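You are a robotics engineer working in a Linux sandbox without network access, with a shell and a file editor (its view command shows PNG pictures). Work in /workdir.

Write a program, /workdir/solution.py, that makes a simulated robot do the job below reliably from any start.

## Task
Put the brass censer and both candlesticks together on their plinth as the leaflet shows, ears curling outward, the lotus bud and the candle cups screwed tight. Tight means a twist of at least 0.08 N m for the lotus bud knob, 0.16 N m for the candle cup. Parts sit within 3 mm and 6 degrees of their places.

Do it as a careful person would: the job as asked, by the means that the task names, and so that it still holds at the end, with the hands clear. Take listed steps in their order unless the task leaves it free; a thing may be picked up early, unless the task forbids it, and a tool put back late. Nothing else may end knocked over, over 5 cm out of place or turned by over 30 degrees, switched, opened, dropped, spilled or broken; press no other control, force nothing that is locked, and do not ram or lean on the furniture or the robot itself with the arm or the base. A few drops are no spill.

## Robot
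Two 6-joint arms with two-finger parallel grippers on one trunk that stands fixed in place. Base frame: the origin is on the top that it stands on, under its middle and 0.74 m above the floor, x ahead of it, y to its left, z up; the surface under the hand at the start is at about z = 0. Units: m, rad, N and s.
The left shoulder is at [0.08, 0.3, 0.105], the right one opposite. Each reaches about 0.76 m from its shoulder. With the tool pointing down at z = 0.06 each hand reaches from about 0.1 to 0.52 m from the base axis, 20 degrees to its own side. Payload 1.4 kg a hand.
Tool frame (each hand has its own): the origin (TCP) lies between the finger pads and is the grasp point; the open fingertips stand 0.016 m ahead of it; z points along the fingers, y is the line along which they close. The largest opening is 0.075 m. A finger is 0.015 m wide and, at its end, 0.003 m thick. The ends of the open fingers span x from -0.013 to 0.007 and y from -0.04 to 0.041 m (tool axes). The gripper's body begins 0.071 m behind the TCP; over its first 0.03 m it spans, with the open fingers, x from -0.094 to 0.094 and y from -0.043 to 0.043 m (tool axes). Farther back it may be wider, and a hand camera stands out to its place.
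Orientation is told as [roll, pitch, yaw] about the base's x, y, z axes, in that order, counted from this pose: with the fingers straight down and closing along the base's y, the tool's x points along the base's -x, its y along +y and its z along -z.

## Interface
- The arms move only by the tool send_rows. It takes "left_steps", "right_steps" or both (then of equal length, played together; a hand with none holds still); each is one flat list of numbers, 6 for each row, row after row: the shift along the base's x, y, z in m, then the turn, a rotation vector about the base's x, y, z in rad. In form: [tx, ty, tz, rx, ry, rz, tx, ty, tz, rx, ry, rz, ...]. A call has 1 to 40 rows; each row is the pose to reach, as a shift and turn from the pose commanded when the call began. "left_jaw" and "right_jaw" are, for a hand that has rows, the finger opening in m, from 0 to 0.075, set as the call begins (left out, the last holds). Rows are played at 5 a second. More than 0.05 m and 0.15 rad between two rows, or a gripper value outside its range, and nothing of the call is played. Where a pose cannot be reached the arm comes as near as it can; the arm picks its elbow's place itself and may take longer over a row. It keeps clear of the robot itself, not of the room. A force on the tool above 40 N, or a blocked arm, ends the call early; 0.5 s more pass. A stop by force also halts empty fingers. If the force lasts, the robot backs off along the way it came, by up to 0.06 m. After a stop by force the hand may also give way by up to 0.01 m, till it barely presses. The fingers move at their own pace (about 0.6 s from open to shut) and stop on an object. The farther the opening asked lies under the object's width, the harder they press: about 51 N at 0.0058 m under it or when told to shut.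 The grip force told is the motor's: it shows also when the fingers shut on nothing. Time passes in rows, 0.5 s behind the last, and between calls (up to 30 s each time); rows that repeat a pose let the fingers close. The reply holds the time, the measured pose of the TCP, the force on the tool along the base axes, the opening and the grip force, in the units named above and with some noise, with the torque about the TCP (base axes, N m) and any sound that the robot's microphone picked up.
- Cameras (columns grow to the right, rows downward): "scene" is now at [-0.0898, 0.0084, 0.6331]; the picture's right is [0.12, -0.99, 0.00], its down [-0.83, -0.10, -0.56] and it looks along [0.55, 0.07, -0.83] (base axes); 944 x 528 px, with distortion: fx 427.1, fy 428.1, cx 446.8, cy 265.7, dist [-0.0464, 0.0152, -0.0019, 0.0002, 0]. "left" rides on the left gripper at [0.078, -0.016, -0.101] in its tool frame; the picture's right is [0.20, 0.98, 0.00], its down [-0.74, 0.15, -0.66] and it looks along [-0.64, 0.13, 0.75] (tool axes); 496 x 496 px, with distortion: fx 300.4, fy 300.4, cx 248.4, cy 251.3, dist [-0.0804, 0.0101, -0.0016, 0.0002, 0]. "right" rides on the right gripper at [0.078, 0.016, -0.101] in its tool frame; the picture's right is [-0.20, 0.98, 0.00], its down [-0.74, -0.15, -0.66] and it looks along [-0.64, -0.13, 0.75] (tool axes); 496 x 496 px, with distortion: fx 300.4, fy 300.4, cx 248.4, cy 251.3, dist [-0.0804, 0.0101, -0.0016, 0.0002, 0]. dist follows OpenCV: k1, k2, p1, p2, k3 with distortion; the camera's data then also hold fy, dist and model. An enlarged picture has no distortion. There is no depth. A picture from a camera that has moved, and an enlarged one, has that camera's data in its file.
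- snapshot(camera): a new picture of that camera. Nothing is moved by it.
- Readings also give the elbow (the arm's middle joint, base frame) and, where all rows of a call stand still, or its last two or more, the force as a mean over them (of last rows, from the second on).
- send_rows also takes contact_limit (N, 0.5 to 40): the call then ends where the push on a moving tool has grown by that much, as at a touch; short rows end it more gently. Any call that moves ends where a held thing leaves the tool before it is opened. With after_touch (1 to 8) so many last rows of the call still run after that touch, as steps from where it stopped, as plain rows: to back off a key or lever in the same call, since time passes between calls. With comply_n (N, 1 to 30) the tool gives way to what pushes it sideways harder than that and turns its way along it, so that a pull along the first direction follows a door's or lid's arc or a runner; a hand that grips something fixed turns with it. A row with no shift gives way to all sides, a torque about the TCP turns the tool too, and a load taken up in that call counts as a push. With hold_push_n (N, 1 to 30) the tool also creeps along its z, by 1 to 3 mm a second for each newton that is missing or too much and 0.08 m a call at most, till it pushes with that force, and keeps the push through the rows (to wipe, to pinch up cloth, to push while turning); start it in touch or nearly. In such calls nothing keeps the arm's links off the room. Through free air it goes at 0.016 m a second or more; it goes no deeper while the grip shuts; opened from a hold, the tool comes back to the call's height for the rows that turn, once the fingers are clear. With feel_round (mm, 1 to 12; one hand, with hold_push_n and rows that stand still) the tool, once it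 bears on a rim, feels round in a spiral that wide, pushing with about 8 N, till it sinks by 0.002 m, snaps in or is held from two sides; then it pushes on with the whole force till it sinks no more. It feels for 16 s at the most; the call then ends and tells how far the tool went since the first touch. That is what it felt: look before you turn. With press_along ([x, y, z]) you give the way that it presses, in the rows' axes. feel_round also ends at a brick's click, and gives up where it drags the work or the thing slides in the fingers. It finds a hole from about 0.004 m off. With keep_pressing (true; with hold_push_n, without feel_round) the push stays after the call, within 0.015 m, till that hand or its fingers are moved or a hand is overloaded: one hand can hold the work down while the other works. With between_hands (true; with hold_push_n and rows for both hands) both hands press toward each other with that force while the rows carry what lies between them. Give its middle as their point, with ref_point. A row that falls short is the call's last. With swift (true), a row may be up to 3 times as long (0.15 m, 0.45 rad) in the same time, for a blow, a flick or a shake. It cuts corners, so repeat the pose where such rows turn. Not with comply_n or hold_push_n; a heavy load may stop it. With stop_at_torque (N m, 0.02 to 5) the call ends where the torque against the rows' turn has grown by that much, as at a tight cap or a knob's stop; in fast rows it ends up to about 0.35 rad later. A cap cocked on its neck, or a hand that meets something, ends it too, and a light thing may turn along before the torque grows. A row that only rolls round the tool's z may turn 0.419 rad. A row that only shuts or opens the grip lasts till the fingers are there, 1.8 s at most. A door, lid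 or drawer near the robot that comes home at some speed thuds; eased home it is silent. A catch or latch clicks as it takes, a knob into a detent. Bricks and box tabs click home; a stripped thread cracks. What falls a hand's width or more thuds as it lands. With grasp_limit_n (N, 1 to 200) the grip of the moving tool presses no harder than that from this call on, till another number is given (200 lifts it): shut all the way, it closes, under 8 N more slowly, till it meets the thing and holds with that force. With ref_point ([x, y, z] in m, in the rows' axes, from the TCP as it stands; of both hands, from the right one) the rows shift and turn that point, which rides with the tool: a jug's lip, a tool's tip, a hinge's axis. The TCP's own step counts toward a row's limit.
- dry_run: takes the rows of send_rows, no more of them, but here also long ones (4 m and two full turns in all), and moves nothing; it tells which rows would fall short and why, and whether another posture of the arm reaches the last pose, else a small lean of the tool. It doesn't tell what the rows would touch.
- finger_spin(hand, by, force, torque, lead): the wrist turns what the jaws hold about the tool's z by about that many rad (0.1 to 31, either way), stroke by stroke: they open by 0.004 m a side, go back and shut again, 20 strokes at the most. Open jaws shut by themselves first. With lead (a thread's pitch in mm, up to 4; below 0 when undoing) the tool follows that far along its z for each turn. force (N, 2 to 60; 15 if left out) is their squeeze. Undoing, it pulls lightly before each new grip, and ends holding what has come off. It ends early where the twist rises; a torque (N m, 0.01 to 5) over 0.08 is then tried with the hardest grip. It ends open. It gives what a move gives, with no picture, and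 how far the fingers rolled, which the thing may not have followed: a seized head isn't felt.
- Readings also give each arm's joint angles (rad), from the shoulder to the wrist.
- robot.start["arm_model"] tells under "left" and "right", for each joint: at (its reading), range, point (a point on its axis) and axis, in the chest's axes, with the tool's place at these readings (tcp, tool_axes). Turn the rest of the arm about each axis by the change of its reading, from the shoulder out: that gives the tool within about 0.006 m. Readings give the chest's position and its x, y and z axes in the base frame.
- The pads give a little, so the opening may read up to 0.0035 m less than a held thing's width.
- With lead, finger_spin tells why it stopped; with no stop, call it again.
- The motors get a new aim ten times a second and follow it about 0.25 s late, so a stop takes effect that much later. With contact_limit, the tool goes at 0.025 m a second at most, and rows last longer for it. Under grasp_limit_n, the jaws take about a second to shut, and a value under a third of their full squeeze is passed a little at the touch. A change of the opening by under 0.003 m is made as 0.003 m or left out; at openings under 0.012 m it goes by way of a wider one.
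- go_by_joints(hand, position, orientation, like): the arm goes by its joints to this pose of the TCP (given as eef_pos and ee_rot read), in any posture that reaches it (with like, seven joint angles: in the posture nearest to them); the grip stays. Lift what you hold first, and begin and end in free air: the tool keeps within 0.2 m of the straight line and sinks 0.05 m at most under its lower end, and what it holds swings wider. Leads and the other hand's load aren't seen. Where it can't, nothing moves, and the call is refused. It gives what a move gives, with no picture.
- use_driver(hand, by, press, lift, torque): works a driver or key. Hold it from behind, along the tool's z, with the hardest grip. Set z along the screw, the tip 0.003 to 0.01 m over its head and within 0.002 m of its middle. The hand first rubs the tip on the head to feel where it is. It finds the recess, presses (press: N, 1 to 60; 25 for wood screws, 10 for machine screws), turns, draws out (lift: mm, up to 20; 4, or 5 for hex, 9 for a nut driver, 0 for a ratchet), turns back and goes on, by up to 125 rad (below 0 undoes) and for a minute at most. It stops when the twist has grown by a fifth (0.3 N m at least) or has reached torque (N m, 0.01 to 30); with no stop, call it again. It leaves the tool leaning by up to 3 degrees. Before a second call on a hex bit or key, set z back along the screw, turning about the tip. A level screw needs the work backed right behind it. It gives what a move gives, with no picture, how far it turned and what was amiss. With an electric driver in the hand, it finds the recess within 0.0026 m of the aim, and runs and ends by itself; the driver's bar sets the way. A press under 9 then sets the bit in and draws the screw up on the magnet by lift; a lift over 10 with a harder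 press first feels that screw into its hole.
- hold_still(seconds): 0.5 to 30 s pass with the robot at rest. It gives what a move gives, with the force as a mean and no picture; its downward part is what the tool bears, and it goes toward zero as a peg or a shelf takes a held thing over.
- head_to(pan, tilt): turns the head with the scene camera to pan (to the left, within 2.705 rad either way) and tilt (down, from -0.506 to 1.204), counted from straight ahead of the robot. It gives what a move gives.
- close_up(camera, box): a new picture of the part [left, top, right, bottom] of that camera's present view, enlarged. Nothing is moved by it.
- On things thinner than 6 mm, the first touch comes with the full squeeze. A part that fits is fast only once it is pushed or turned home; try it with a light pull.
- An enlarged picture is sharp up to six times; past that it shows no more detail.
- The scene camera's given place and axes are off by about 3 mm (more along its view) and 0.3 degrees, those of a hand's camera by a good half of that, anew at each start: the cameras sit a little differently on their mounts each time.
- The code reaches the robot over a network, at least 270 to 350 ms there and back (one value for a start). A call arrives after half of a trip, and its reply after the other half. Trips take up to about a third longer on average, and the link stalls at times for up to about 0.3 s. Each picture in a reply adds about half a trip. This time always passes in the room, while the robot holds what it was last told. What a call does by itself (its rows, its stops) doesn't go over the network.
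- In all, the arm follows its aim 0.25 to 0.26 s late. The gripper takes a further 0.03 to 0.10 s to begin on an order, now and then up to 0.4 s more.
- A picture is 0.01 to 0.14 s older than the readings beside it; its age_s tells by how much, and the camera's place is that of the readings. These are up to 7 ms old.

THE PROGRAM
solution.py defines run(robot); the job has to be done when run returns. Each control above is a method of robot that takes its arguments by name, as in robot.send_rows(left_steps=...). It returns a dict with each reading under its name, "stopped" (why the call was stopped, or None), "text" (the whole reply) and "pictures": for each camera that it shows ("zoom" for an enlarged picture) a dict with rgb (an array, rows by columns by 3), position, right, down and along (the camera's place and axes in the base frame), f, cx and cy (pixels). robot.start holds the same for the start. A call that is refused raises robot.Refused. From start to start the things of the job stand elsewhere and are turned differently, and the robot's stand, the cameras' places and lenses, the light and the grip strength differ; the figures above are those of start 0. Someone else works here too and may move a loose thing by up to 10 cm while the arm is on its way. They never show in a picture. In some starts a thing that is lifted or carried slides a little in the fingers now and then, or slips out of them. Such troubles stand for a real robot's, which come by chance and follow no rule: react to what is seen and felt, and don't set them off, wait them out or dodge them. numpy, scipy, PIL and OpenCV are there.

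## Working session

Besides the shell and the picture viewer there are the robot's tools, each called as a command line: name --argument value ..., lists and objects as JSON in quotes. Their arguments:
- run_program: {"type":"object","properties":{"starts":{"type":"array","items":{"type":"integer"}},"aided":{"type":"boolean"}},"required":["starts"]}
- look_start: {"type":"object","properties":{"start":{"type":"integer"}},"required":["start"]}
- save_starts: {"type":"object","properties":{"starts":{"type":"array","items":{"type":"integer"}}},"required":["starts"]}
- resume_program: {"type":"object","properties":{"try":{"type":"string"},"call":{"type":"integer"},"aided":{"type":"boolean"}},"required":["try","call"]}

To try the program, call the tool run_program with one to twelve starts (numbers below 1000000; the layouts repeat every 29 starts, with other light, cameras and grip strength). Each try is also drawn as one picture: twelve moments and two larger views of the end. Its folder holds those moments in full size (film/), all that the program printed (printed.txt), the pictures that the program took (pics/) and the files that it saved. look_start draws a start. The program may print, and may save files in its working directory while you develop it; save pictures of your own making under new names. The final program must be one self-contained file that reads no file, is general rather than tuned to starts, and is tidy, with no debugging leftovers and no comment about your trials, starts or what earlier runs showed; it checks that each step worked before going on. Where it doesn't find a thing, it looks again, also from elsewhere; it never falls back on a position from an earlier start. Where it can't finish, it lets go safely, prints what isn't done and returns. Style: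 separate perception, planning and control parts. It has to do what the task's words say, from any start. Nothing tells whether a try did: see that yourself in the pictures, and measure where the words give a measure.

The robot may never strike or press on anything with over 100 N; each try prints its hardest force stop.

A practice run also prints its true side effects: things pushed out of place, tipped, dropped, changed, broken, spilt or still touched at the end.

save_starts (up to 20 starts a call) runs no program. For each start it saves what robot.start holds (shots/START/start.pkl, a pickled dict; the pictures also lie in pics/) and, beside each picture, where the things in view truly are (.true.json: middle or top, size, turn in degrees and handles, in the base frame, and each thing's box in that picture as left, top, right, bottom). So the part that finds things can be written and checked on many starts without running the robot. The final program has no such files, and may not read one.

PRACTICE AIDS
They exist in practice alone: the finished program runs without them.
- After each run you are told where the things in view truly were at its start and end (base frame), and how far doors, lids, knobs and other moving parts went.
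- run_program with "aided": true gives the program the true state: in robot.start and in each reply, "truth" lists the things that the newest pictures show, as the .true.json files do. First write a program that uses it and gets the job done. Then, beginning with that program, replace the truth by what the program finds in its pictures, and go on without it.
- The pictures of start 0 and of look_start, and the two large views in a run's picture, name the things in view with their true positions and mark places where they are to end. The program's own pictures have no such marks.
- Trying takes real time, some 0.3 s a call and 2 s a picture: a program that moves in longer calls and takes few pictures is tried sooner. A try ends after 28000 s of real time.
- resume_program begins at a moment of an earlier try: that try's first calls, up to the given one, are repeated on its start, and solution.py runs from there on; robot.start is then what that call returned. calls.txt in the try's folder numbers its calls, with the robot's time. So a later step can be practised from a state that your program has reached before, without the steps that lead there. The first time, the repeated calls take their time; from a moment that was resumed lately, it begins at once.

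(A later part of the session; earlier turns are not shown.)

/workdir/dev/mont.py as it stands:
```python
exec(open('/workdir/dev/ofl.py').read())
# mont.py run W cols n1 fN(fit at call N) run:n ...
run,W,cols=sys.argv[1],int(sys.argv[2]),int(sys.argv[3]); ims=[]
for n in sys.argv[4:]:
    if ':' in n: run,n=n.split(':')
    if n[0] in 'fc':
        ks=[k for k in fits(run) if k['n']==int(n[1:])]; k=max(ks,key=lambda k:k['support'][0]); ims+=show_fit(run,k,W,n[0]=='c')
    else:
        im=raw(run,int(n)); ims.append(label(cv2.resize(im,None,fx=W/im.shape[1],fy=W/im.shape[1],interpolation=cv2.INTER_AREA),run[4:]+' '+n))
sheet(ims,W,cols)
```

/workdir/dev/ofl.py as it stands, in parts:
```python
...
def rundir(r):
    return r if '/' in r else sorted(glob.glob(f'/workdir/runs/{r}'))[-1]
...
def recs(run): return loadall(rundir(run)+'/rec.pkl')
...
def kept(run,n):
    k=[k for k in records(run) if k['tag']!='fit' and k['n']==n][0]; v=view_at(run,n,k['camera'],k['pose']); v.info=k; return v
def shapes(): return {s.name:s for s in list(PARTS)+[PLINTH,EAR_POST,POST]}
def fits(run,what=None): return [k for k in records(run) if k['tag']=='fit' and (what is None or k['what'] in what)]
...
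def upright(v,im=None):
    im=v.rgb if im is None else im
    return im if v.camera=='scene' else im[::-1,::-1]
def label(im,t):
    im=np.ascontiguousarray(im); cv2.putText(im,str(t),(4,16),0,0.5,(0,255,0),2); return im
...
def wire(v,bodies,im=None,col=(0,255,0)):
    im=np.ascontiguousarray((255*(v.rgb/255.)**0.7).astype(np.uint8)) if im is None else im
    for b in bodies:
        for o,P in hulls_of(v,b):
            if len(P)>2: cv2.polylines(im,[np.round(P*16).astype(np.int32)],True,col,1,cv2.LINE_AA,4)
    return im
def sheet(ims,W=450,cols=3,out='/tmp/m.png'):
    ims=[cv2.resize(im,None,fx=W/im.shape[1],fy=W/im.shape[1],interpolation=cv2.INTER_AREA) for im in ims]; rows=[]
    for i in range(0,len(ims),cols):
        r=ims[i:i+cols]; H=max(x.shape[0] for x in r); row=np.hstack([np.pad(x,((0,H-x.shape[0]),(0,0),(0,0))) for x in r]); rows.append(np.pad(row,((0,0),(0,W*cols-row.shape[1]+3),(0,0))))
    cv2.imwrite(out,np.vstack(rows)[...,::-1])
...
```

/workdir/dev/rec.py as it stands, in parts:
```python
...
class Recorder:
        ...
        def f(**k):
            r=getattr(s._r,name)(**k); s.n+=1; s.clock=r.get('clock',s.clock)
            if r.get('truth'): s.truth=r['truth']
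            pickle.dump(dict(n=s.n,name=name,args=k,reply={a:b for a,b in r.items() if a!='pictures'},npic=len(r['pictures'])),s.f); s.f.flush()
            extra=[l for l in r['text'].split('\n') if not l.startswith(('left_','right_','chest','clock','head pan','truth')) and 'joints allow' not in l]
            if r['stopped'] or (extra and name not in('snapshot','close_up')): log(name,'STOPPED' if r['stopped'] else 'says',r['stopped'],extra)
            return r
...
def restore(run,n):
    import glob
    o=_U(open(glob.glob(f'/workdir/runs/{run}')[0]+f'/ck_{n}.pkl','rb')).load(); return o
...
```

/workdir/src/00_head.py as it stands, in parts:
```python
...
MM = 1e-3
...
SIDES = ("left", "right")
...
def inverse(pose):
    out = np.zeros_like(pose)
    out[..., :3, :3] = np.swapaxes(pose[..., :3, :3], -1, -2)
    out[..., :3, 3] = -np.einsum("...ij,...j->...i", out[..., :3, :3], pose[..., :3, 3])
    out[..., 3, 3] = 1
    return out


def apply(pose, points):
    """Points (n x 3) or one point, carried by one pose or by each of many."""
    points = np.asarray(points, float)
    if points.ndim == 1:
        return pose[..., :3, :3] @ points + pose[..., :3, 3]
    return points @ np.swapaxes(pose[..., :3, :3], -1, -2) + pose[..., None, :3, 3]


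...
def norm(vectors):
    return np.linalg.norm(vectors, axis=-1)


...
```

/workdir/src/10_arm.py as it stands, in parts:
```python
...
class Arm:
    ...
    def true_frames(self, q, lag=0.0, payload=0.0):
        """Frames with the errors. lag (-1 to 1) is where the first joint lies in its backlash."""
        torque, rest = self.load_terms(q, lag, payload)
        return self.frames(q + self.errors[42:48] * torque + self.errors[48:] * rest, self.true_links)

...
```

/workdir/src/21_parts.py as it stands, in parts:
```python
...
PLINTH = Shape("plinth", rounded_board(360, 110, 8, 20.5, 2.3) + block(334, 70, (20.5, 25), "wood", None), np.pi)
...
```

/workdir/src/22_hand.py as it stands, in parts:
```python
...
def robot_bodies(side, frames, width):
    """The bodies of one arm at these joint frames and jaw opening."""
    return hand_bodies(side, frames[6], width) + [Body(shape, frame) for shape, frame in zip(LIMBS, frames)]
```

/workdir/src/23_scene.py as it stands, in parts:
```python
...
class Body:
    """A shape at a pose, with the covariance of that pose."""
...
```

```bash
cd /workdir; grep -E "MOVE|TROUBLE|SEAT|STOPPED|says|LEAFLET|HANDOVER|SET DOWN|STROKE|END|lookout" runs/018_start0/log.txt | cut -c1-170 | head -70
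```

```text
[86 133s]   lookout right 80.5 of 243.0 [ 0.25 -0.63  0.03]
[91 142s]   lookout left 84.9 of 141.6 [0.3  0.64 0.03]
[99 158s]   lookout left 19.0 of 51.2 [0.18 0.19 0.03]
[103 166s]   lookout right 7.0 of 29.1 [ 0.13 -0.4   0.03]
[115 183s] LEAFLET [(array([0.605, 0.099, 0.   ]), 0, array([-0.095, -0.228,  0.   ]), array([0.165, 0.222, 0.285]))] MISSING []
[118 187s] MOVE censer stand [0.333 0.227 0.   ] right 0 38 0.2 (True, array([ 0.26 , -0.021,  0.019]))
[121 194s] TROUBLE things have been moved
[129 211s]   lookout right 86.6 of 231.8 [ 0.29 -0.73  0.03]
[133 217s]   lookout left 76.2 of 133.8 [0.19 0.46 0.03]
[140 230s] MOVE censer stand [0.333 0.227 0.   ] right 0 38 0.2 (True, array([ 0.26 , -0.021,  0.019]))
[179 282s]   SEAT censer stand [ 2.5 -1.3  0.4]
[179 282s] TROUBLE the censer stand does not sit right
[179 282s] MOVE censer stand [ 0.262 -0.019  0.019] left 0 30 0.2 (True, array([ 0.26, -0.02,  0.02]))
[256 368s]   SEAT censer stand [1.5 0.9 0.7]
[256 368s] MOVE candlestick foot [0.423 0.123 0.   ] left 0 68 0.7 (True, array([ 0.39 , -0.048,  0.02 ]))
[316 434s]   SEAT candlestick foot [3.8 6.6 0.5]
[316 434s] TROUBLE the candlestick foot does not sit right
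[316 434s] MOVE candlestick foot [ 0.391 -0.046  0.021] left 0 68 0.6 (True, array([ 0.395, -0.046,  0.014]))
[446 570s] TROUBLE the candlestick foot does not go into its seat
[447 571s] HANDOVER 2.7 2 [ 0.367 -0.068  0.269]
[492 632s]   SEAT candlestick foot [1.4 0.2 1.7]
[492 632s] MOVE candlestick foot [0.365 0.338 0.   ] right 0 68 0.7 (True, array([0.136, 0.006, 0.017]))
[614 767s] TROUBLE the candlestick foot does not go into its seat
[617 768s] TROUBLE things have been moved
[636 784s] TROUBLE the candlestick foot has shifted in the fingers
[651 797s] HANDOVER 2.4 2 [ 0.228 -0.001  0.269]
[667 828s] SET DOWN [0.27 0.12 0.  ]
[671 831s] TROUBLE things have been moved
[671 831s] SET DOWN [0.27 0.12 0.  ]
[683 846s] MOVE candlestick foot [ 0.271  0.12  -0.002] right 0 68 0.7 (True, array([0.136, 0.004, 0.014]))
[815 999s] TROUBLE the candlestick foot does not go into its seat
[816 1001s] HANDOVER 2.4 2 [0.325 0.113 0.304]
[868 1074s]   SEAT candlestick foot [0.3 3.1 0.4]
[868 1074s] TROUBLE the candlestick foot does not sit right
[868 1074s] MOVE candlestick foot [0.135 0.001 0.02 ] right 0 68 0.8 (True, array([0.135, 0.001, 0.017]))
[885 1099s] TROUBLE things have been moved
[915 1130s]   SEAT candlestick foot [0.6 2.2 0.5]
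[915 1130s] TROUBLE the candlestick foot does not sit right
[929 1150s] MOVE candlestick foot [0.136 0.002 0.018] right 0 68 0.8 (True, array([0.136, 0.001, 0.016]))
[1050 1281s] TROUBLE the candlestick foot does not go into its seat
[1051 1282s] HANDOVER 2.5 2 [0.288 0.029 0.303]
[1091 1340s]   SEAT candlestick foot [0.1 1.8 1.2]
[1091 1340s] MOVE censer bowl [0.135 0.491 0.   ] left 0 23 0.3 (True, array([ 0.265, -0.024,  0.063]))
[1134 1397s]   SEAT censer bowl [ 0.4 -2.2  0.7]
[1134 1397s] MOVE censer lid [ 0.286 -0.296  0.   ] left 0 45 0.5 (True, array([ 0.263, -0.021,  0.135]))
[1167 1437s]   SEAT censer lid [ 0.2 -0.6  0.5]
[1167 1437s] MOVE lotus bud [ 0.521 -0.237  0.01 ] right 0 60 1.1 (True, array([ 0.263, -0.021,  0.169]))
[1184 1465s] TROUBLE things have been moved
[1184 1465s] SET DOWN [0.267 0.104 0.01 ]
[1205 1504s] MOVE censer lid [ 0.26  -0.021  0.133] left 0 38 0.2 (True, array([ 0.263, -0.021,  0.134]))
[1245 1550s]   SEAT censer lid [ 0.1 -0.2  1.2]
[1245 1550s] MOVE lotus bud [0.267 0.102 0.013] left 0 60 1.0 (True, array([ 0.263, -0.021,  0.168]))
[1252 1562s] send_rows says None ['the left forearm leant on something, up to 4 N']
[1253 1564s] send_rows says None ['the left forearm leant on something, up to 14 N']
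[1254 1567s] send_rows STOPPED stopped in row 9 (left hand): the arm was blocked (forearm on something outside); the commanded pose is now the measured one ['the left for
[1255 1568s] go_by_joints says None ['the left forearm leant on something, up to 6 N', 'stops so far: 1']
[1255 1568s] TROUBLE the left arm was stopped: stopped in row 9 (left hand): the arm was blocked (forearm on something outside); the commanded pose is now the measured on
[1256 1570s] send_rows says None ['stops so far: 1']
[1257 1571s] send_rows says None ['stops so far: 1']
[1258 1573s] send_rows says None ['stops so far: 1']
[1258 1573s] MOVE lotus bud [0.266 0.1   0.011] left 0 68 4.2 (True, array([ 0.263, -0.021,  0.168]))
[1258 1573s] TROUBLE the left arm has no clear way
[1258 1573s] TROUBLE the left arm has no clear way
[1258 1573s] TROUBLE the left arm has no clear way
[1258 1573s] TROUBLE the left arm has no clear way
[1258 1573s] TROUBLE the left arm has no clear way
[1258 1573s] TROUBLE the left arm has no clear way
[1258 1573s] TROUBLE the left arm has no clear way
[1258 1573s] TROUBLE the left arm has no clear way
[1258 1573s] TROUBLE the left arm has no clear way
```

```bash
cd /workdir && grep -E "MOVE|TROUBLE|SEAT|STOPPED|says|LEAFLET|HANDOVER|SET DOWN|STROKE|END|lookout" runs/018_start1/log.txt | cut -c1-170 | head -36
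```

```text
[84 132s]   lookout right 86.9 of 236.8 [ 0.26 -0.62  0.03]
[97 150s] LEAFLET [(array([ 0.618, -0.123,  0.   ]), 0, array([-0.093, -0.227,  0.   ]), array([0.167, 0.219, 0.285]))] MISSING []
[100 153s] MOVE censer stand [ 0.455 -0.142  0.   ] left 0 38 0.2 (True, array([ 0.284, -0.155,  0.02 ]))
[117 183s] TROUBLE things have been moved
[134 202s]   SEAT censer stand [0.5 1.2 0.5]
[139 214s] MOVE candlestick foot [ 0.456 -0.25   0.   ] left 0 68 0.6 (True, array([ 0.317, -0.281,  0.019]))
[155 240s] TROUBLE things have been moved
[158 240s] TROUBLE things have been moved
[197 282s]   SEAT candlestick foot [1.6 3.  0.5]
[197 282s] TROUBLE the candlestick foot does not sit right
[209 302s] MOVE candlestick foot [ 0.316 -0.28   0.021] left 0 68 0.6 (True, array([ 0.317, -0.281,  0.018]))
[343 452s]   SEAT candlestick foot [1.3 3.3 1.6]
[343 452s] TROUBLE the candlestick foot does not sit right
[343 452s] MOVE candlestick foot [ 0.317 -0.282  0.021] left 0 68 0.7 (True, array([ 0.319, -0.281,  0.018]))
[469 584s] TROUBLE the candlestick foot does not go into its seat
[470 586s] HANDOVER 4.8 2 [0.371 0.123 0.277]
[518 657s]   SEAT candlestick foot [0.5 1.4 1.5]
[518 657s] MOVE candlestick foot [0.445 0.252 0.   ] right 0 68 0.7 (True, array([ 0.253, -0.027,  0.017]))
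[615 770s] TROUBLE the candlestick foot does not go into its seat
[702 859s] TROUBLE the candlestick foot does not go into its seat
[759 918s]   SEAT candlestick foot [ 3.2 -0.3  1.2]
[759 918s] TROUBLE the candlestick foot does not sit right
[771 937s] MOVE candlestick foot [ 0.254 -0.025  0.02 ] left 0 68 0.7 (True, array([ 0.252, -0.028,  0.02 ]))
[787 957s] TROUBLE things have been moved
[812 984s]   SEAT candlestick foot [ 1.2 -0.3  0.5]
[817 996s] MOVE censer bowl [0.25  0.156 0.   ] right 0 38 0.3 (True, array([ 0.283, -0.154,  0.066]))
[846 1037s]   SEAT censer bowl [ 1.  -1.   0.2]
[846 1037s] MOVE censer lid [ 0.142 -0.41   0.   ] right 0 15 1.0 (True, array([ 0.281, -0.155,  0.134]))
[853 1048s] send_rows says None ["right hand out of reach, approached as far as the arm can: row 2 (row 2: the arm would meet the robot's body; short by 0.004 m and 0.0 r
[854 1050s] TROUBLE the right arm was stopped: out of reach
[857 1054s] MOVE censer lid [ 0.144 -0.409 -0.   ] right 0 23 1.5 (True, array([ 0.281, -0.155,  0.134]))
[863 1061s] send_rows says None ["right hand out of reach, approached as far as the arm can: row 3 (row 3: the arm would meet the robot's body; short by 0.01 m and 0.0 ra
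[864 1062s] TROUBLE the right arm was stopped: out of reach
[879 1082s] MOVE censer lid [ 0.145 -0.41  -0.   ] right 0 15 1.4 (True, array([ 0.281, -0.155,  0.134]))
[883 1086s] TROUBLE things have been moved
[896 1103s] MOVE censer lid [ 0.145 -0.41  -0.   ] right 0 15 1.4 (True, array([ 0.281, -0.155,  0.134]))
```

```bash
cd /workdir && awk -F'[][ ]' '$2>=112 && $2<=182' runs/018_start0/log.txt | grep -v "CHECKPOINT\|LEAFLET\|scan [a-z]* \[\]" | cut -c1-250
```

```text
[115 183s]    plinth plinth [ 1.5 -0.9 -1.4 -0.  -0.   0.5] 0.89 [(124, 0.89), (105, 0.89), (117, 0.88)]
[118 187s] MOVE censer stand [0.333 0.227 0.   ] right 0 38 0.2 (True, array([ 0.26 , -0.021,  0.019]))
[120 194s]   scan scene [('stem', 0.68, 0.1)]
[121 194s] TROUBLE things have been moved
[129 211s]   scan scene [('neck', 1.0, 0.74)]
[129 211s]   lookout right 86.6 of 231.8 [ 0.29 -0.73  0.03]
[133 217s]   lookout left 76.2 of 133.8 [0.19 0.46 0.03]
[140 230s]   blob left [0.267 0.539 0.02 ] 0.035 ('fluted stem', array([0.2663, 0.532 , 0.0001]), 0.88, 0)
[140 230s] MOVE censer stand [0.333 0.227 0.   ] right 0 38 0.2 (True, array([ 0.26 , -0.021,  0.019]))
[147 245s]    locate censer stand [ 1.9  1.7  0.3  0.  -0.4 -0. ] 0.87 [(102, 0.88), (182, 0.86)]
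[149 249s]   at grasp [ 0.7 -0.2 -0.4 -0.1 -0.1  0.1]
[150 251s]   shut 0.0428 51.2
[151 253s]   lifted [-0.8 -1.5 -2.6 -0.3  0.3 -0.2] 0.0428
[153 253s]    grip censer stand [-1.5  1.4 -0.3  0.2 -0.1 -0.1] 0.85 [(96, 0.85), (170, 0.86)]
[153 253s]   centre right [-4.1  1.9  4.9]
[157 259s]   scan right [(' pan', 0.61, 0.71)]
[160 262s]    grip censer stand [-0.1 -0.9  0.6 -0.5  0.1 -0.2] 0.86 [(87, 0.83), (173, 0.87)] | plinth [ 0.4  1.7 -0.2  0.3 -0.  -0. ] 0.85 [(85, 0.89), (92, 0.81)]
[161 265s]    settle [-1.7 -1.8 -2.8 -0.8  0.6  0. ]
[162 266s]    settle [-0.6 -1.8 -1.  -0.2  0.4 -0.1]
[163 268s]    settle [-1.  -0.8 -1.3 -0.1  0.1 -0. ]
[165 268s]    grip censer stand [-0.2  0.7 -0.2  0.1 -0.   0.1] 0.79 [(87, 0.68), (183, 0.84)] | plinth [-2.  -1.   0.6  0.1  0.   0.1] 0.89 [(78, 0.89), (56, 0.89)]
[165 268s]   miss [ 0.7  0.8 -2.1  0.3  0.   0. ] 0.0428
[166 270s]    settle [-2.  -1.6 -1.9 -0.1  0.4  0.2]
[167 271s]    settle [-0.5  0.6  0.4  0.1 -0.1  0.1]
[169 271s]    grip censer stand [-0.2 -0.7  0.3 -0.1 -0.1  0.1] 0.85 [(86, 0.81), (180, 0.87)] | plinth [ 2.3  1.4 -0.4  0.  -0.  -0. ] 0.89 [(76, 0.89), (56, 0.89)]
[169 271s]   miss [-2.9 -1.5  1.1  0.  -0.1  0.2] 0.0428
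[170 273s]    settle [-1.3 -0.4 -0.9 -0.1 -0.   0. ]
[171 275s]    settle [ 0.1 -0.1  0.  -0.2  0.1  0. ]
[173 275s]    grip censer stand [ 0.6  0.1  0.1 -0.1 -0.1 -0.1] 0.84 [(86, 0.77), (177, 0.87)] | plinth [ 0.7 -0.2 -0.2 -0.   0.   0. ] 0.89 [(80, 0.89), (55, 0.89)]
[173 275s]   miss [ 0.   0.2  0.3 -0.3 -0.  -0.1] 0.0428
[174 277s]   home [-0.2 -0.4  0.8 -0.3  0.   0. ] [-0.7, 1.1, 5.5]
[179 282s]    inspect censer stand [ 1.   0.7 -0.4  0.1 -0.5 -0.1] 0.88 [(49, 0.89), (115, 0.87)] | plinth [-0.9 -1.   0.9 -0.2 -0.1  0. ] 0.88 [(69, 0.89), (139, 0.88)]
[179 282s]   SEAT censer stand [ 2.5 -1.3  0.4]
[179 282s] TROUBLE the censer stand does not sit right
[179 282s] MOVE censer stand [ 0.262 -0.019  0.019] left 0 30 0.2 (True, array([ 0.26, -0.02,  0.02]))
```

```bash
cd /workdir && python3 dev/mont.py 018_start0 480 4 f165 f169 f173 f179
```

```text
(no output)
```

View /tmp/m.png

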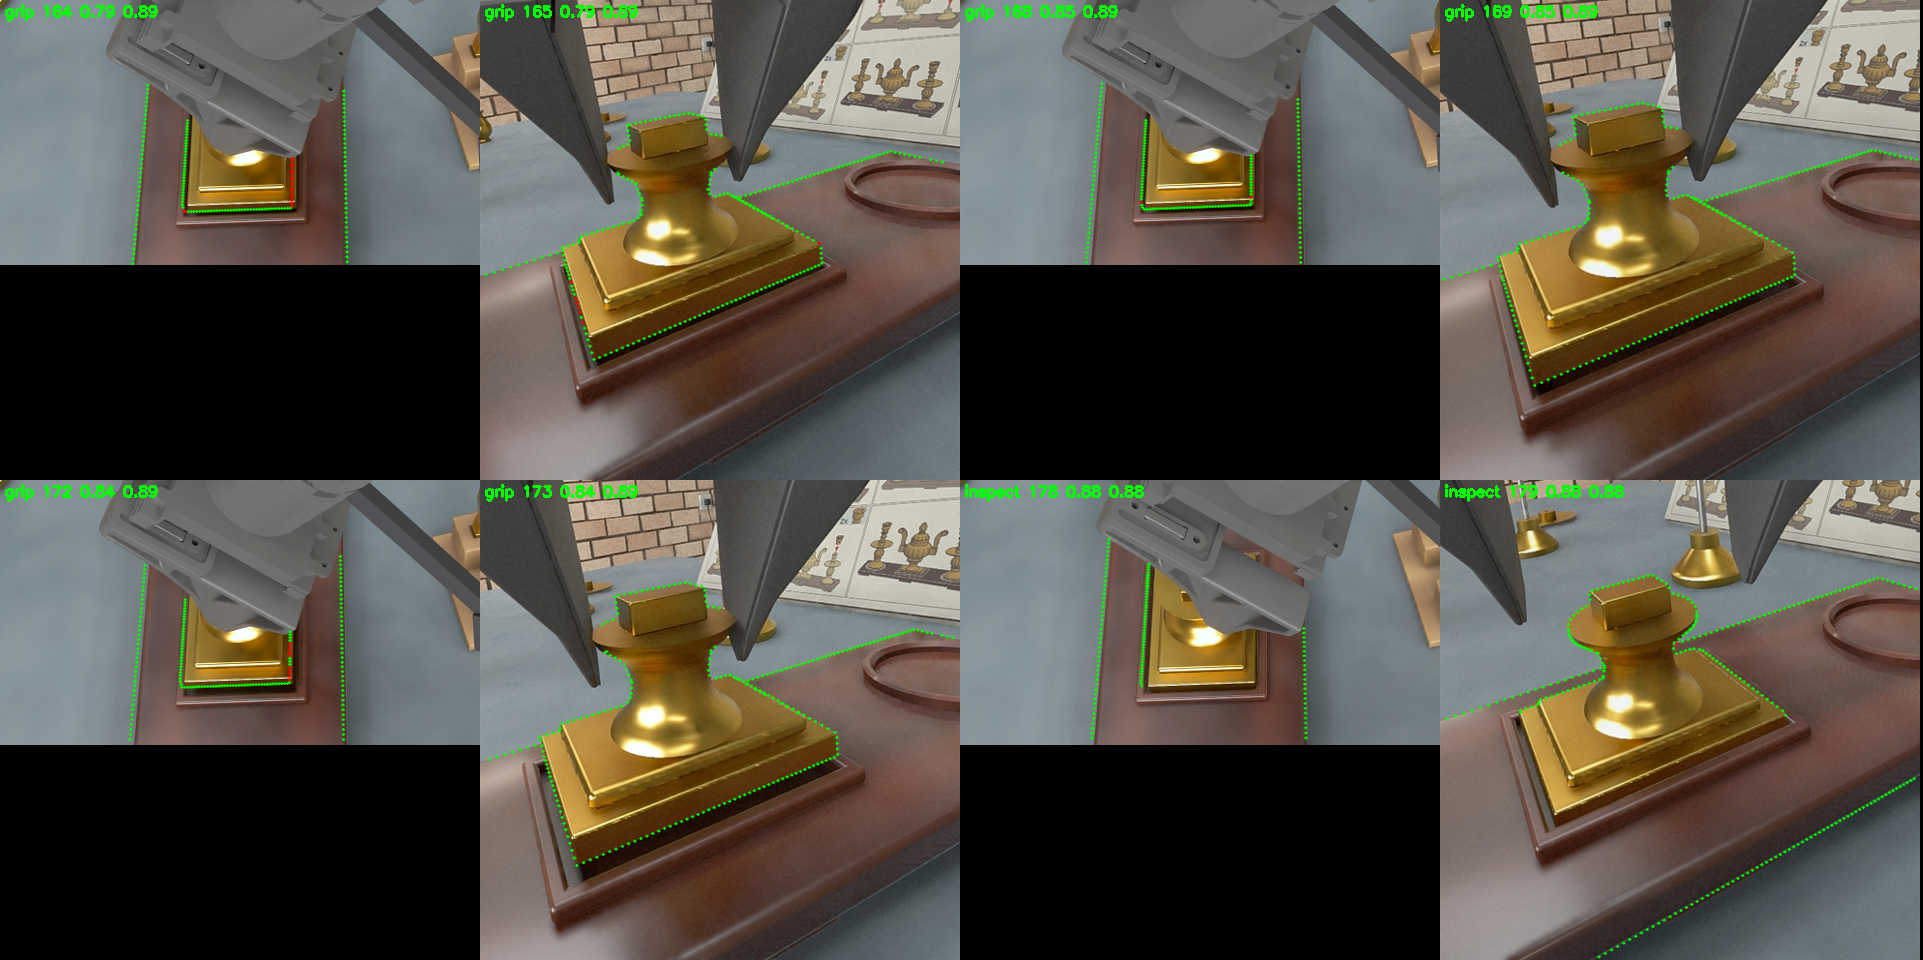

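```bash
cd /workdir && cat > /tmp/t4.py <<'E'
exec(open('/workdir/dev/ofl.py').read())
run='018_start0'; R={r['n']:r for r in recs(run)}
def truth(n,name,near):
    c=[t for t in R[n]['reply'].get('truth',[]) if name in t['name']]
    return min((np.array(t['centre']) for t in c),key=lambda p:norm(p-near),default=None)
g=None
for k in fits(run,['grip']):
    if not (150<k['n']<175 or 200<k['n']<256 or 280<k['n']<316): continue
    name=k['prior'][0][0]; sh=shapes()[name]; side=[v[1] for v in k['views'] if v[1]!='scene'][0]
    tool=k['frames'][side][6]
    if g is None or g[0]!=(name,side): g=((name,side),inverse(tool)@k['post'][0])
    pred=apply(tool@g[1],sh.middle); fit=apply(k['post'][0],sh.middle); t=truth(k['n'],name,pred); tp=truth(k['n'],'plinth',pred)
    q=np.delete(R[k['n']]['reply'].get(side+'_joint angles',[0]*7),2) if side+'_joint angles' in R[k['n']]['reply'] else None
    print(k['n'],side,name[-5:],'true-pred',((t-pred)/MM).round(1),'true-fit',((t-fit)/MM).round(1),'plinth true-fit',((tp-apply(k['post'][1],PLINTH.middle))/MM).round(1) if len(k['post'])>1 else '',tp)
E
python3 /tmp/t4.py
```

```text
153 right stand true-pred [-1.5 -0.4 -0.3] true-fit [-1.5 -0.4 -0.3] plinth true-fit  [ 0.258 -0.02   0.013]
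160 right stand true-pred [-1.1 -1.5  0.7] true-fit [-0.8 -1.   0.4] plinth true-fit [-2.2 -0.5 -2. ] [ 0.258 -0.02   0.013]
165 right stand true-pred [-1.1 -1.2  1.5] true-fit [-1.  -1.2  1.6] plinth true-fit [-0.2  0.4 -2.5] [ 0.258 -0.02   0.013]
169 right stand true-pred [-2.1 -1.   0.7] true-fit [-1.6 -0.4  0.3] plinth true-fit [-2.5 -0.9 -2.1] [ 0.258 -0.02   0.013]
173 right stand true-pred [-1.7 -1.5  1.6] true-fit [-1.3 -1.1  1.3] plinth true-fit [-3.2 -0.8 -1.9] [ 0.258 -0.02   0.013]
202 left stand true-pred [-1.7  0.8  1.2] true-fit [-1.7  0.8  1.2] plinth true-fit [-2.1  1.1 -2.1] [ 0.258 -0.02   0.013]
206 left stand true-pred [-2.5  1.   1.3] true-fit [-2.5  1.1  1.4] plinth true-fit [-2.3  0.4 -1.4] [ 0.258 -0.02   0.013]
210 left stand true-pred [-2.8  0.4  0.9] true-fit [-2.9  0.5  1. ] plinth true-fit [-2.2  0.6 -1.7] [ 0.258 -0.02   0.013]
213 left stand true-pred [-2.6  0.7  0.6] true-fit [-2.6  0.7  0.5] plinth true-fit [-2.5 -0.8  4.2] [ 0.258 -0.02   0.013]
220 left stand true-pred [-2.2  1.5  1.2] true-fit [-1.9  1.9  1.3] plinth true-fit [-2.   1.5 -0.2] [ 0.258 -0.02   0.013]
224 left stand true-pred [-2.7  1.2  0.7] true-fit [-2.8  1.3  0.8] plinth true-fit [-2.3  0.4 -0.5] [ 0.258 -0.02   0.013]
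228 left stand true-pred [-2.1  0.8  0.8] true-fit [-1.5 -0.1  0.4] plinth true-fit [-2.3 -0.   0.7] [ 0.258 -0.02   0.013]
232 left stand true-pred [-1.9  1.3  0.9] true-fit [-1.8  1.1  0.8] plinth true-fit [-2.4 -0.5  2.8] [ 0.258 -0.02   0.013]
239 left stand true-pred [-2.4  0.7  1.1] true-fit [-2.5  0.9  1.2] plinth true-fit [-2.3  0.3  0.2] [ 0.258 -0.02   0.013]
243 left stand true-pred [-2.7  0.6  0.8] true-fit [-2.6  0.6  0.7] plinth true-fit [-2.2  0.5  0.1] [ 0.258 -0.02   0.013]
246 left stand true-pred [-1.9  0.8  1.4] true-fit [-1.3  0.3  1. ] plinth true-fit [-2.5 -0.8  3.1] [ 0.258 -0.02   0.013]
250 left stand true-pred [-2.7  1.2  1.2] true-fit [-1.4  0.4  0.5] plinth true-fit [-2.4 -0.1 -0.7] [ 0.258 -0.02   0.013]
283 left  foot true-pred [-1.2  0.1 -0. ] true-fit [-1.2  0.1 -0. ] plinth true-fit [-5.8  0.3  1.6] [ 0.258 -0.02   0.013]
287 left  foot true-pred [-2.  -0.3  0.2] true-fit [-2.1  0.3  0.5] plinth true-fit [-6.3  0.4  2. ] [ 0.258 -0.02   0.013]
291 left  foot true-pred [-1.7 -0.7  0.3] true-fit [-1.8 -0.   0.6] plinth true-fit [-6.7  0.3  2.1] [ 0.258 -0.02   0.013]
298 left  foot true-pred [-2.5 -0.1  0. ] true-fit [-1.6  1.9  0.2] plinth true-fit [-9.   0.4  3.7] [ 0.258 -0.02   0.013]
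302 left  foot true-pred [-3.1 -0.5 -0.4] true-fit [-2.5  2.2 -0.1] plinth true-fit [-7.9  1.   2.5] [ 0.258 -0.02   0.013]
306 left  foot true-pred [-3.2 -0.8 -0.8] true-fit [-3.   1.  -0.9] plinth true-fit [-8.1 -0.   1.7] [ 0.258 -0.02   0.013]
310 left  foot true-pred [-4.5 -1.4 -0.4] true-fit [-3.9  2.6 -0.2] plinth true-fit [-11.2   0.2   3.1] [ 0.258 -0.02   0.013]
310 left  foot true-pred [-4.5 -1.4 -0.4] true-fit [-6.6  3.3  3.5] plinth true-fit [-6.7 -0.7  2.3] [ 0.258 -0.02   0.013]
310 left  foot true-pred [-4.5 -1.4 -0.4] true-fit [-5.2 -0.1  1.2] plinth true-fit [-6.8 -0.8  2. ] [ 0.258 -0.02   0.013]
310 left  foot true-pred [-4.5 -1.4 -0.4] true-fit [-2.6  2.8  1. ] plinth true-fit [-5.7  1.6  2.6] [ 0.258 -0.02   0.013]
310 left  foot true-pred [-4.5 -1.4 -0.4] true-fit [-2.3 -4.7 -1.6] plinth true-fit [-6.1  1.   2.2] [ 0.258 -0.02   0.013]
310 left  foot true-pred [-4.5 -1.4 -0.4] true-fit [-4.3 -1.9  0.2] plinth true-fit [-9.2 -0.9  2. ] [ 0.258 -0.02   0.013]
310 left  foot true-pred [-4.5 -1.4 -0.4] true-fit [-6.7  3.   3.3] plinth true-fit [-7.2 -0.8  1.9] [ 0.258 -0.02   0.013]
310 left  foot true-pred [-4.5 -1.4 -0.4] true-fit [-1.  -4.4  0.4] plinth true-fit [-6.4  0.7  1.8] [ 0.258 -0.02   0.013]
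310 left  foot true-pred [-4.5 -1.4 -0.4] true-fit [-7.4  5.2  9.2] plinth true-fit [-7.4 -0.   2.1] [ 0.258 -0.02   0.013]
310 left  foot true-pred [-4.5 -1.4 -0.4] true-fit [-0.6 -1.6  4.8] plinth true-fit [-5.8  1.5  2.6] [ 0.258 -0.02   0.013]
310 left  foot true-pred [-4.5 -1.4 -0.4] true-fit [-7.5 -0.7  5.9] plinth true-fit [-9.1 -0.9  1.9] [ 0.258 -0.02   0.013]
310 left  foot true-pred [-4.5 -1.4 -0.4] true-fit [-7.1  4.3  2.9] plinth true-fit [-6.9 -1.3  1.9] [ 0.258 -0.02   0.013]
310 left  foot true-pred [-4.5 -1.4 -0.4] true-fit [-3.3 -4.4  4.9] plinth true-fit [-5.3  0.5  2.7] [ 0.258 -0.02   0.013]
310 left  foot true-pred [-4.5 -1.4 -0.4] true-fit [-7.9  5.1 10.7] plinth true-fit [-6.5 -0.9  2.4] [ 0.258 -0.02   0.013]
310 left  foot true-pred [-4.5 -1.4 -0.4] true-fit [-2.7 -5.3  6.1] plinth true-fit [-7.1  0.4  2.4] [ 0.258 -0.02   0.013]
```

```bash
cd /workdir && python3 dev/mont.py 018_start0 440 4 f213 f232 f287 f298 f302 f316
```

```text
(no output)
```

View /tmp/m.png

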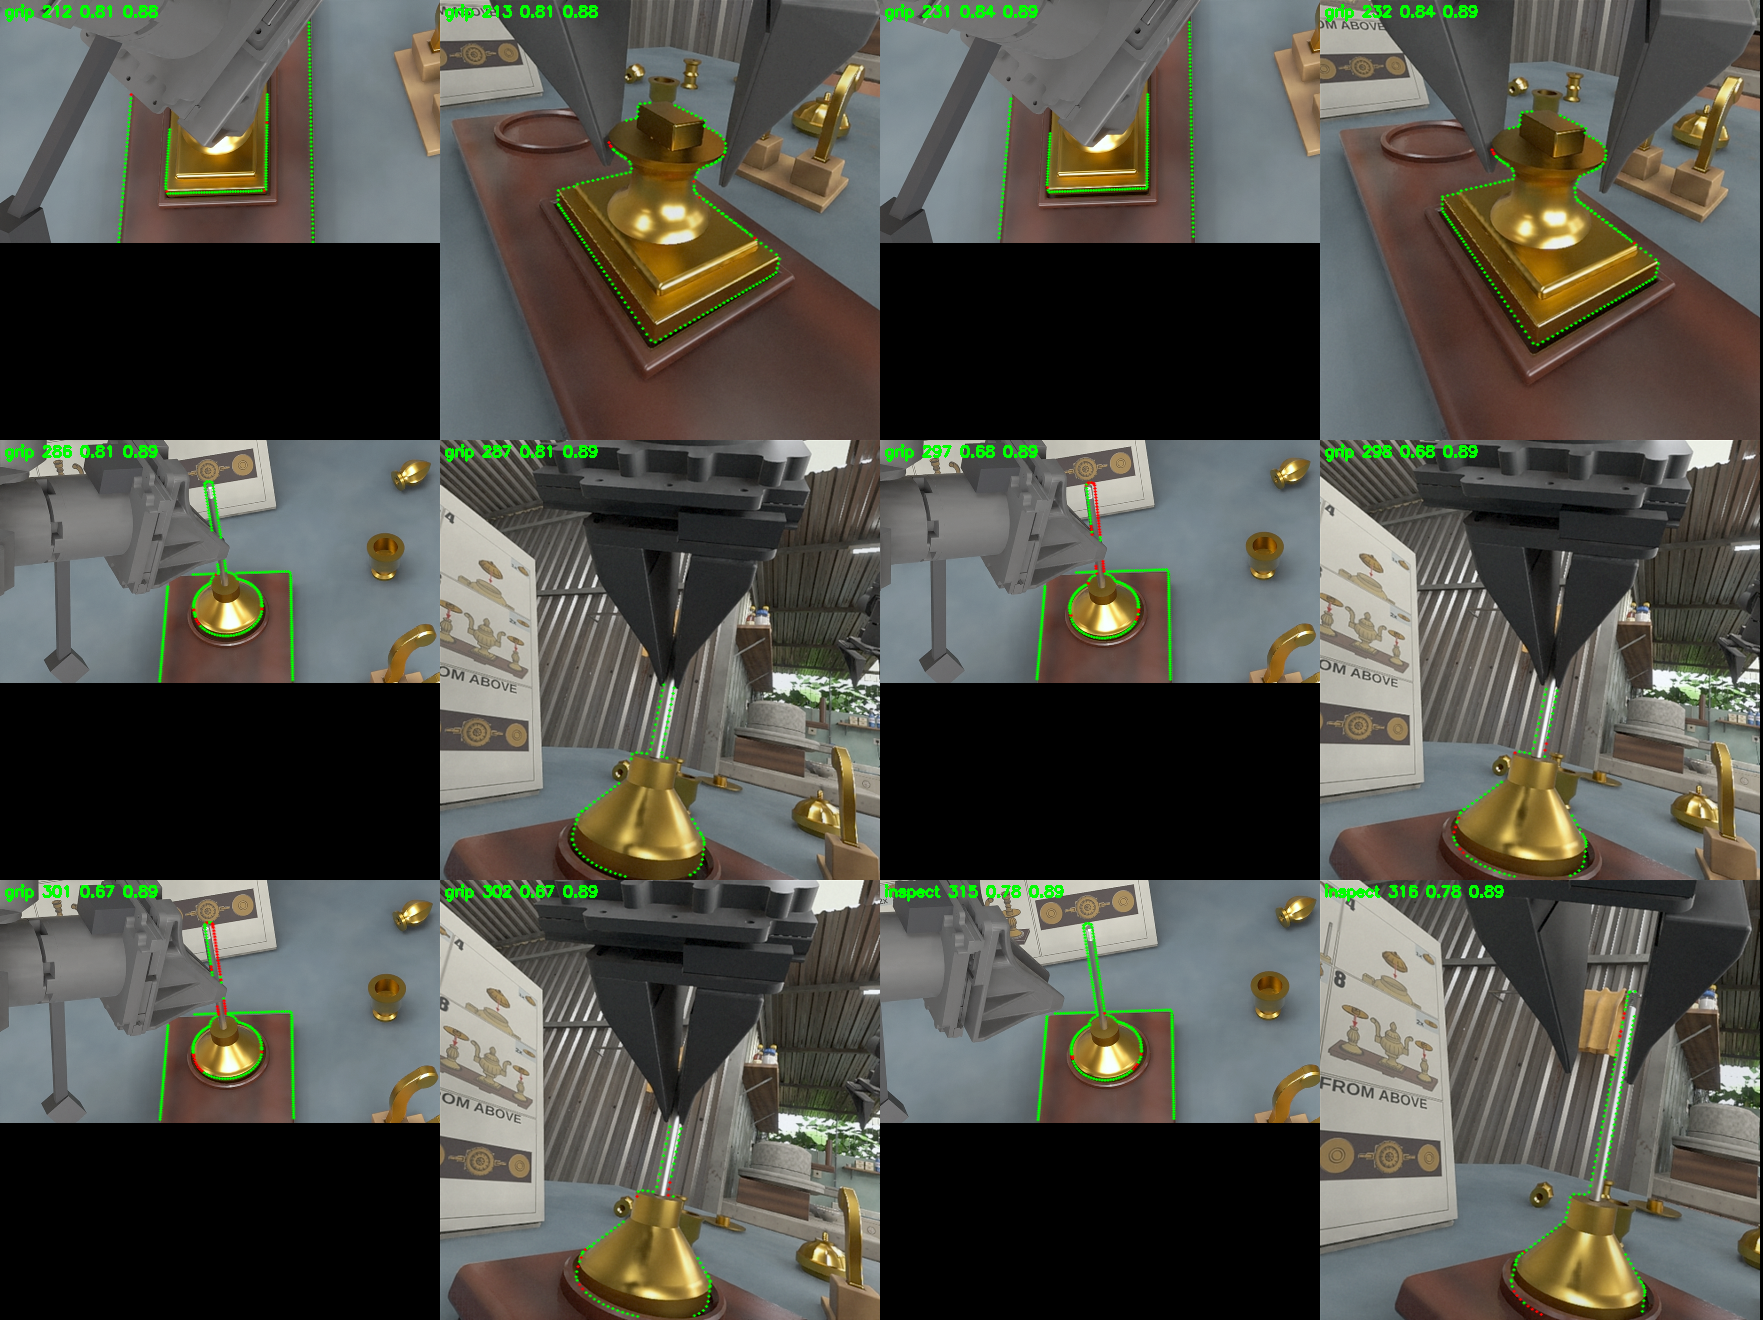

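```bash
cd /workdir && for r in 0 1; do grep -B4 "TROUBLE things" runs/018_start$r/log.txt | grep -E "scan [a-z]* \[\(|blob|TROUBLE" | cut -c1-150 | head -32; echo; done; cat > /tmp/t5.py <<'E'
exec(open('/workdir/dev/ofl.py').read())
def scanpic(run,n):
    v=kept(run,n); job=restore(run,min(int(f.split('_')[-1][:-4]) for f in glob.glob(rundir(run)+'/ck_*'))); S=shapes()
    B=[Body(S[a],p) for a,p in v.info['bodies'] if a in S and a!='plinth']
    R=sum((robot_bodies(s,job.driver.arms[s].true_frames(v.info['qs'][s]),0.06) for s in SIDES),[])
    return label(upright(v,wire(v,R if v.camera=='scene' else [],wire(v,B),(255,0,0))),f'{run} {n}')
if __name__=='__main__':
    sheet([scanpic(*(lambda a,b:(a,int(b)))(*x.split(':'))) for x in sys.argv[1:]],900,2)
E
python3 /tmp/t5.py 018_start0:120 018_start1:116
```

```text
[120 194s]   scan scene [('stem', 0.68, 0.1)]
[121 194s] TROUBLE things have been moved
[614 767s] TROUBLE the candlestick foot does not go into its seat
[616 768s]   scan scene [(' cup', 1.0, 0.0)]
[617 768s]   scan right [(' pan', 0.75, 0.75)]
[617 768s] TROUBLE things have been moved
[669 831s]   scan scene [(' bud', 1.0, 0.73), ('neck', 1.0, 0.75)]
[670 831s]   blob scene [ 0.42  -0.194  0.02 ] 0.025 ('candle cup', array([ 0.4194, -0.1953, -0.0004]), 0.73, 0)
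[671 831s]   scan left [('tand', 1.0, 0.7)]
[671 831s] TROUBLE things have been moved
[882 1099s]   scan scene [(' bud', 1.0, 0.68), ('neck', 1.0, 0.25), (' cup', 0.94, 0.0)]
[883 1099s]   blob scene [ 0.487 -0.315  0.02 ] 0.016 None
[884 1099s]   blob scene [ 0.116 -0.009  0.02 ] 0.019 None
[885 1099s]   scan right [(' pan', 1.0, 0.72), ('neck', 1.0, 0.66)]
[885 1099s] TROUBLE things have been moved
[1183 1465s]   scan right [(' lid', 0.36, 0.41)]
[1184 1465s]   blob right [0.261 0.283 0.02 ] 0.027 None
[1184 1465s] TROUBLE things have been moved

[116 183s]   scan scene [('neck', 0.54, 0.04)]
[117 183s] TROUBLE things have been moved
[155 240s]   scan left [('neck', 0.41, 0.17)]
[155 240s] TROUBLE things have been moved
[157 240s]   blob scene [ 0.327 -0.568  0.02 ] 0.032 ('plain neck', array([ 0.3281, -0.5686,  0.0001]), 0.78, 0)
[158 240s]   scan left [('neck', 0.41, 0.25)]
[158 240s] TROUBLE things have been moved
[785 957s]   scan scene [('neck', 0.75, 0.44), (' cup', 0.46, 0.58)]
[786 957s]   blob scene [0.517 0.137 0.02 ] 0.034 None
[787 957s]   scan left [('stem', 0.82, 0.62), ('foot', 0.62, 0.7)]
[787 957s] TROUBLE things have been moved
[881 1086s]   scan scene [(' ear', 0.4, 0.0)]
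[883 1086s]   blob right [ 0.403 -0.414  0.02 ] 0.028 None
[883 1086s] TROUBLE things have been moved
[898 1107s]   scan scene [(' ear', 0.41, 0.01)]
[900 1107s]   blob right [ 0.403 -0.414  0.02 ] 0.028 None
[900 1107s] TROUBLE things have been moved
[915 1128s]   scan scene [(' ear', 0.39, 0.0)]
[917 1128s]   blob right [ 0.402 -0.414  0.02 ] 0.029 None
[917 1128s] TROUBLE things have been moved
[932 1148s]   scan scene [(' ear', 0.38, 0.0)]
[934 1148s]   blob right [ 0.403 -0.414  0.02 ] 0.029 None
[934 1148s] TROUBLE things have been moved
[949 1169s]   scan scene [(' ear', 0.39, 0.0)]
[951 1169s]   blob right [ 0.404 -0.413  0.02 ] 0.029 None
[951 1169s] TROUBLE things have been moved
[966 1190s]   scan scene [(' ear', 0.38, 0.0)]
[968 1190s]   blob right [ 0.404 -0.413  0.02 ] 0.028 None
[968 1190s] TROUBLE things have been moved
[983 1210s]   scan scene [(' ear', 0.37, 0.0)]
[985 1210s]   blob right [ 0.402 -0.413  0.02 ] 0.029 None
[985 1210s] TROUBLE things have been moved
```

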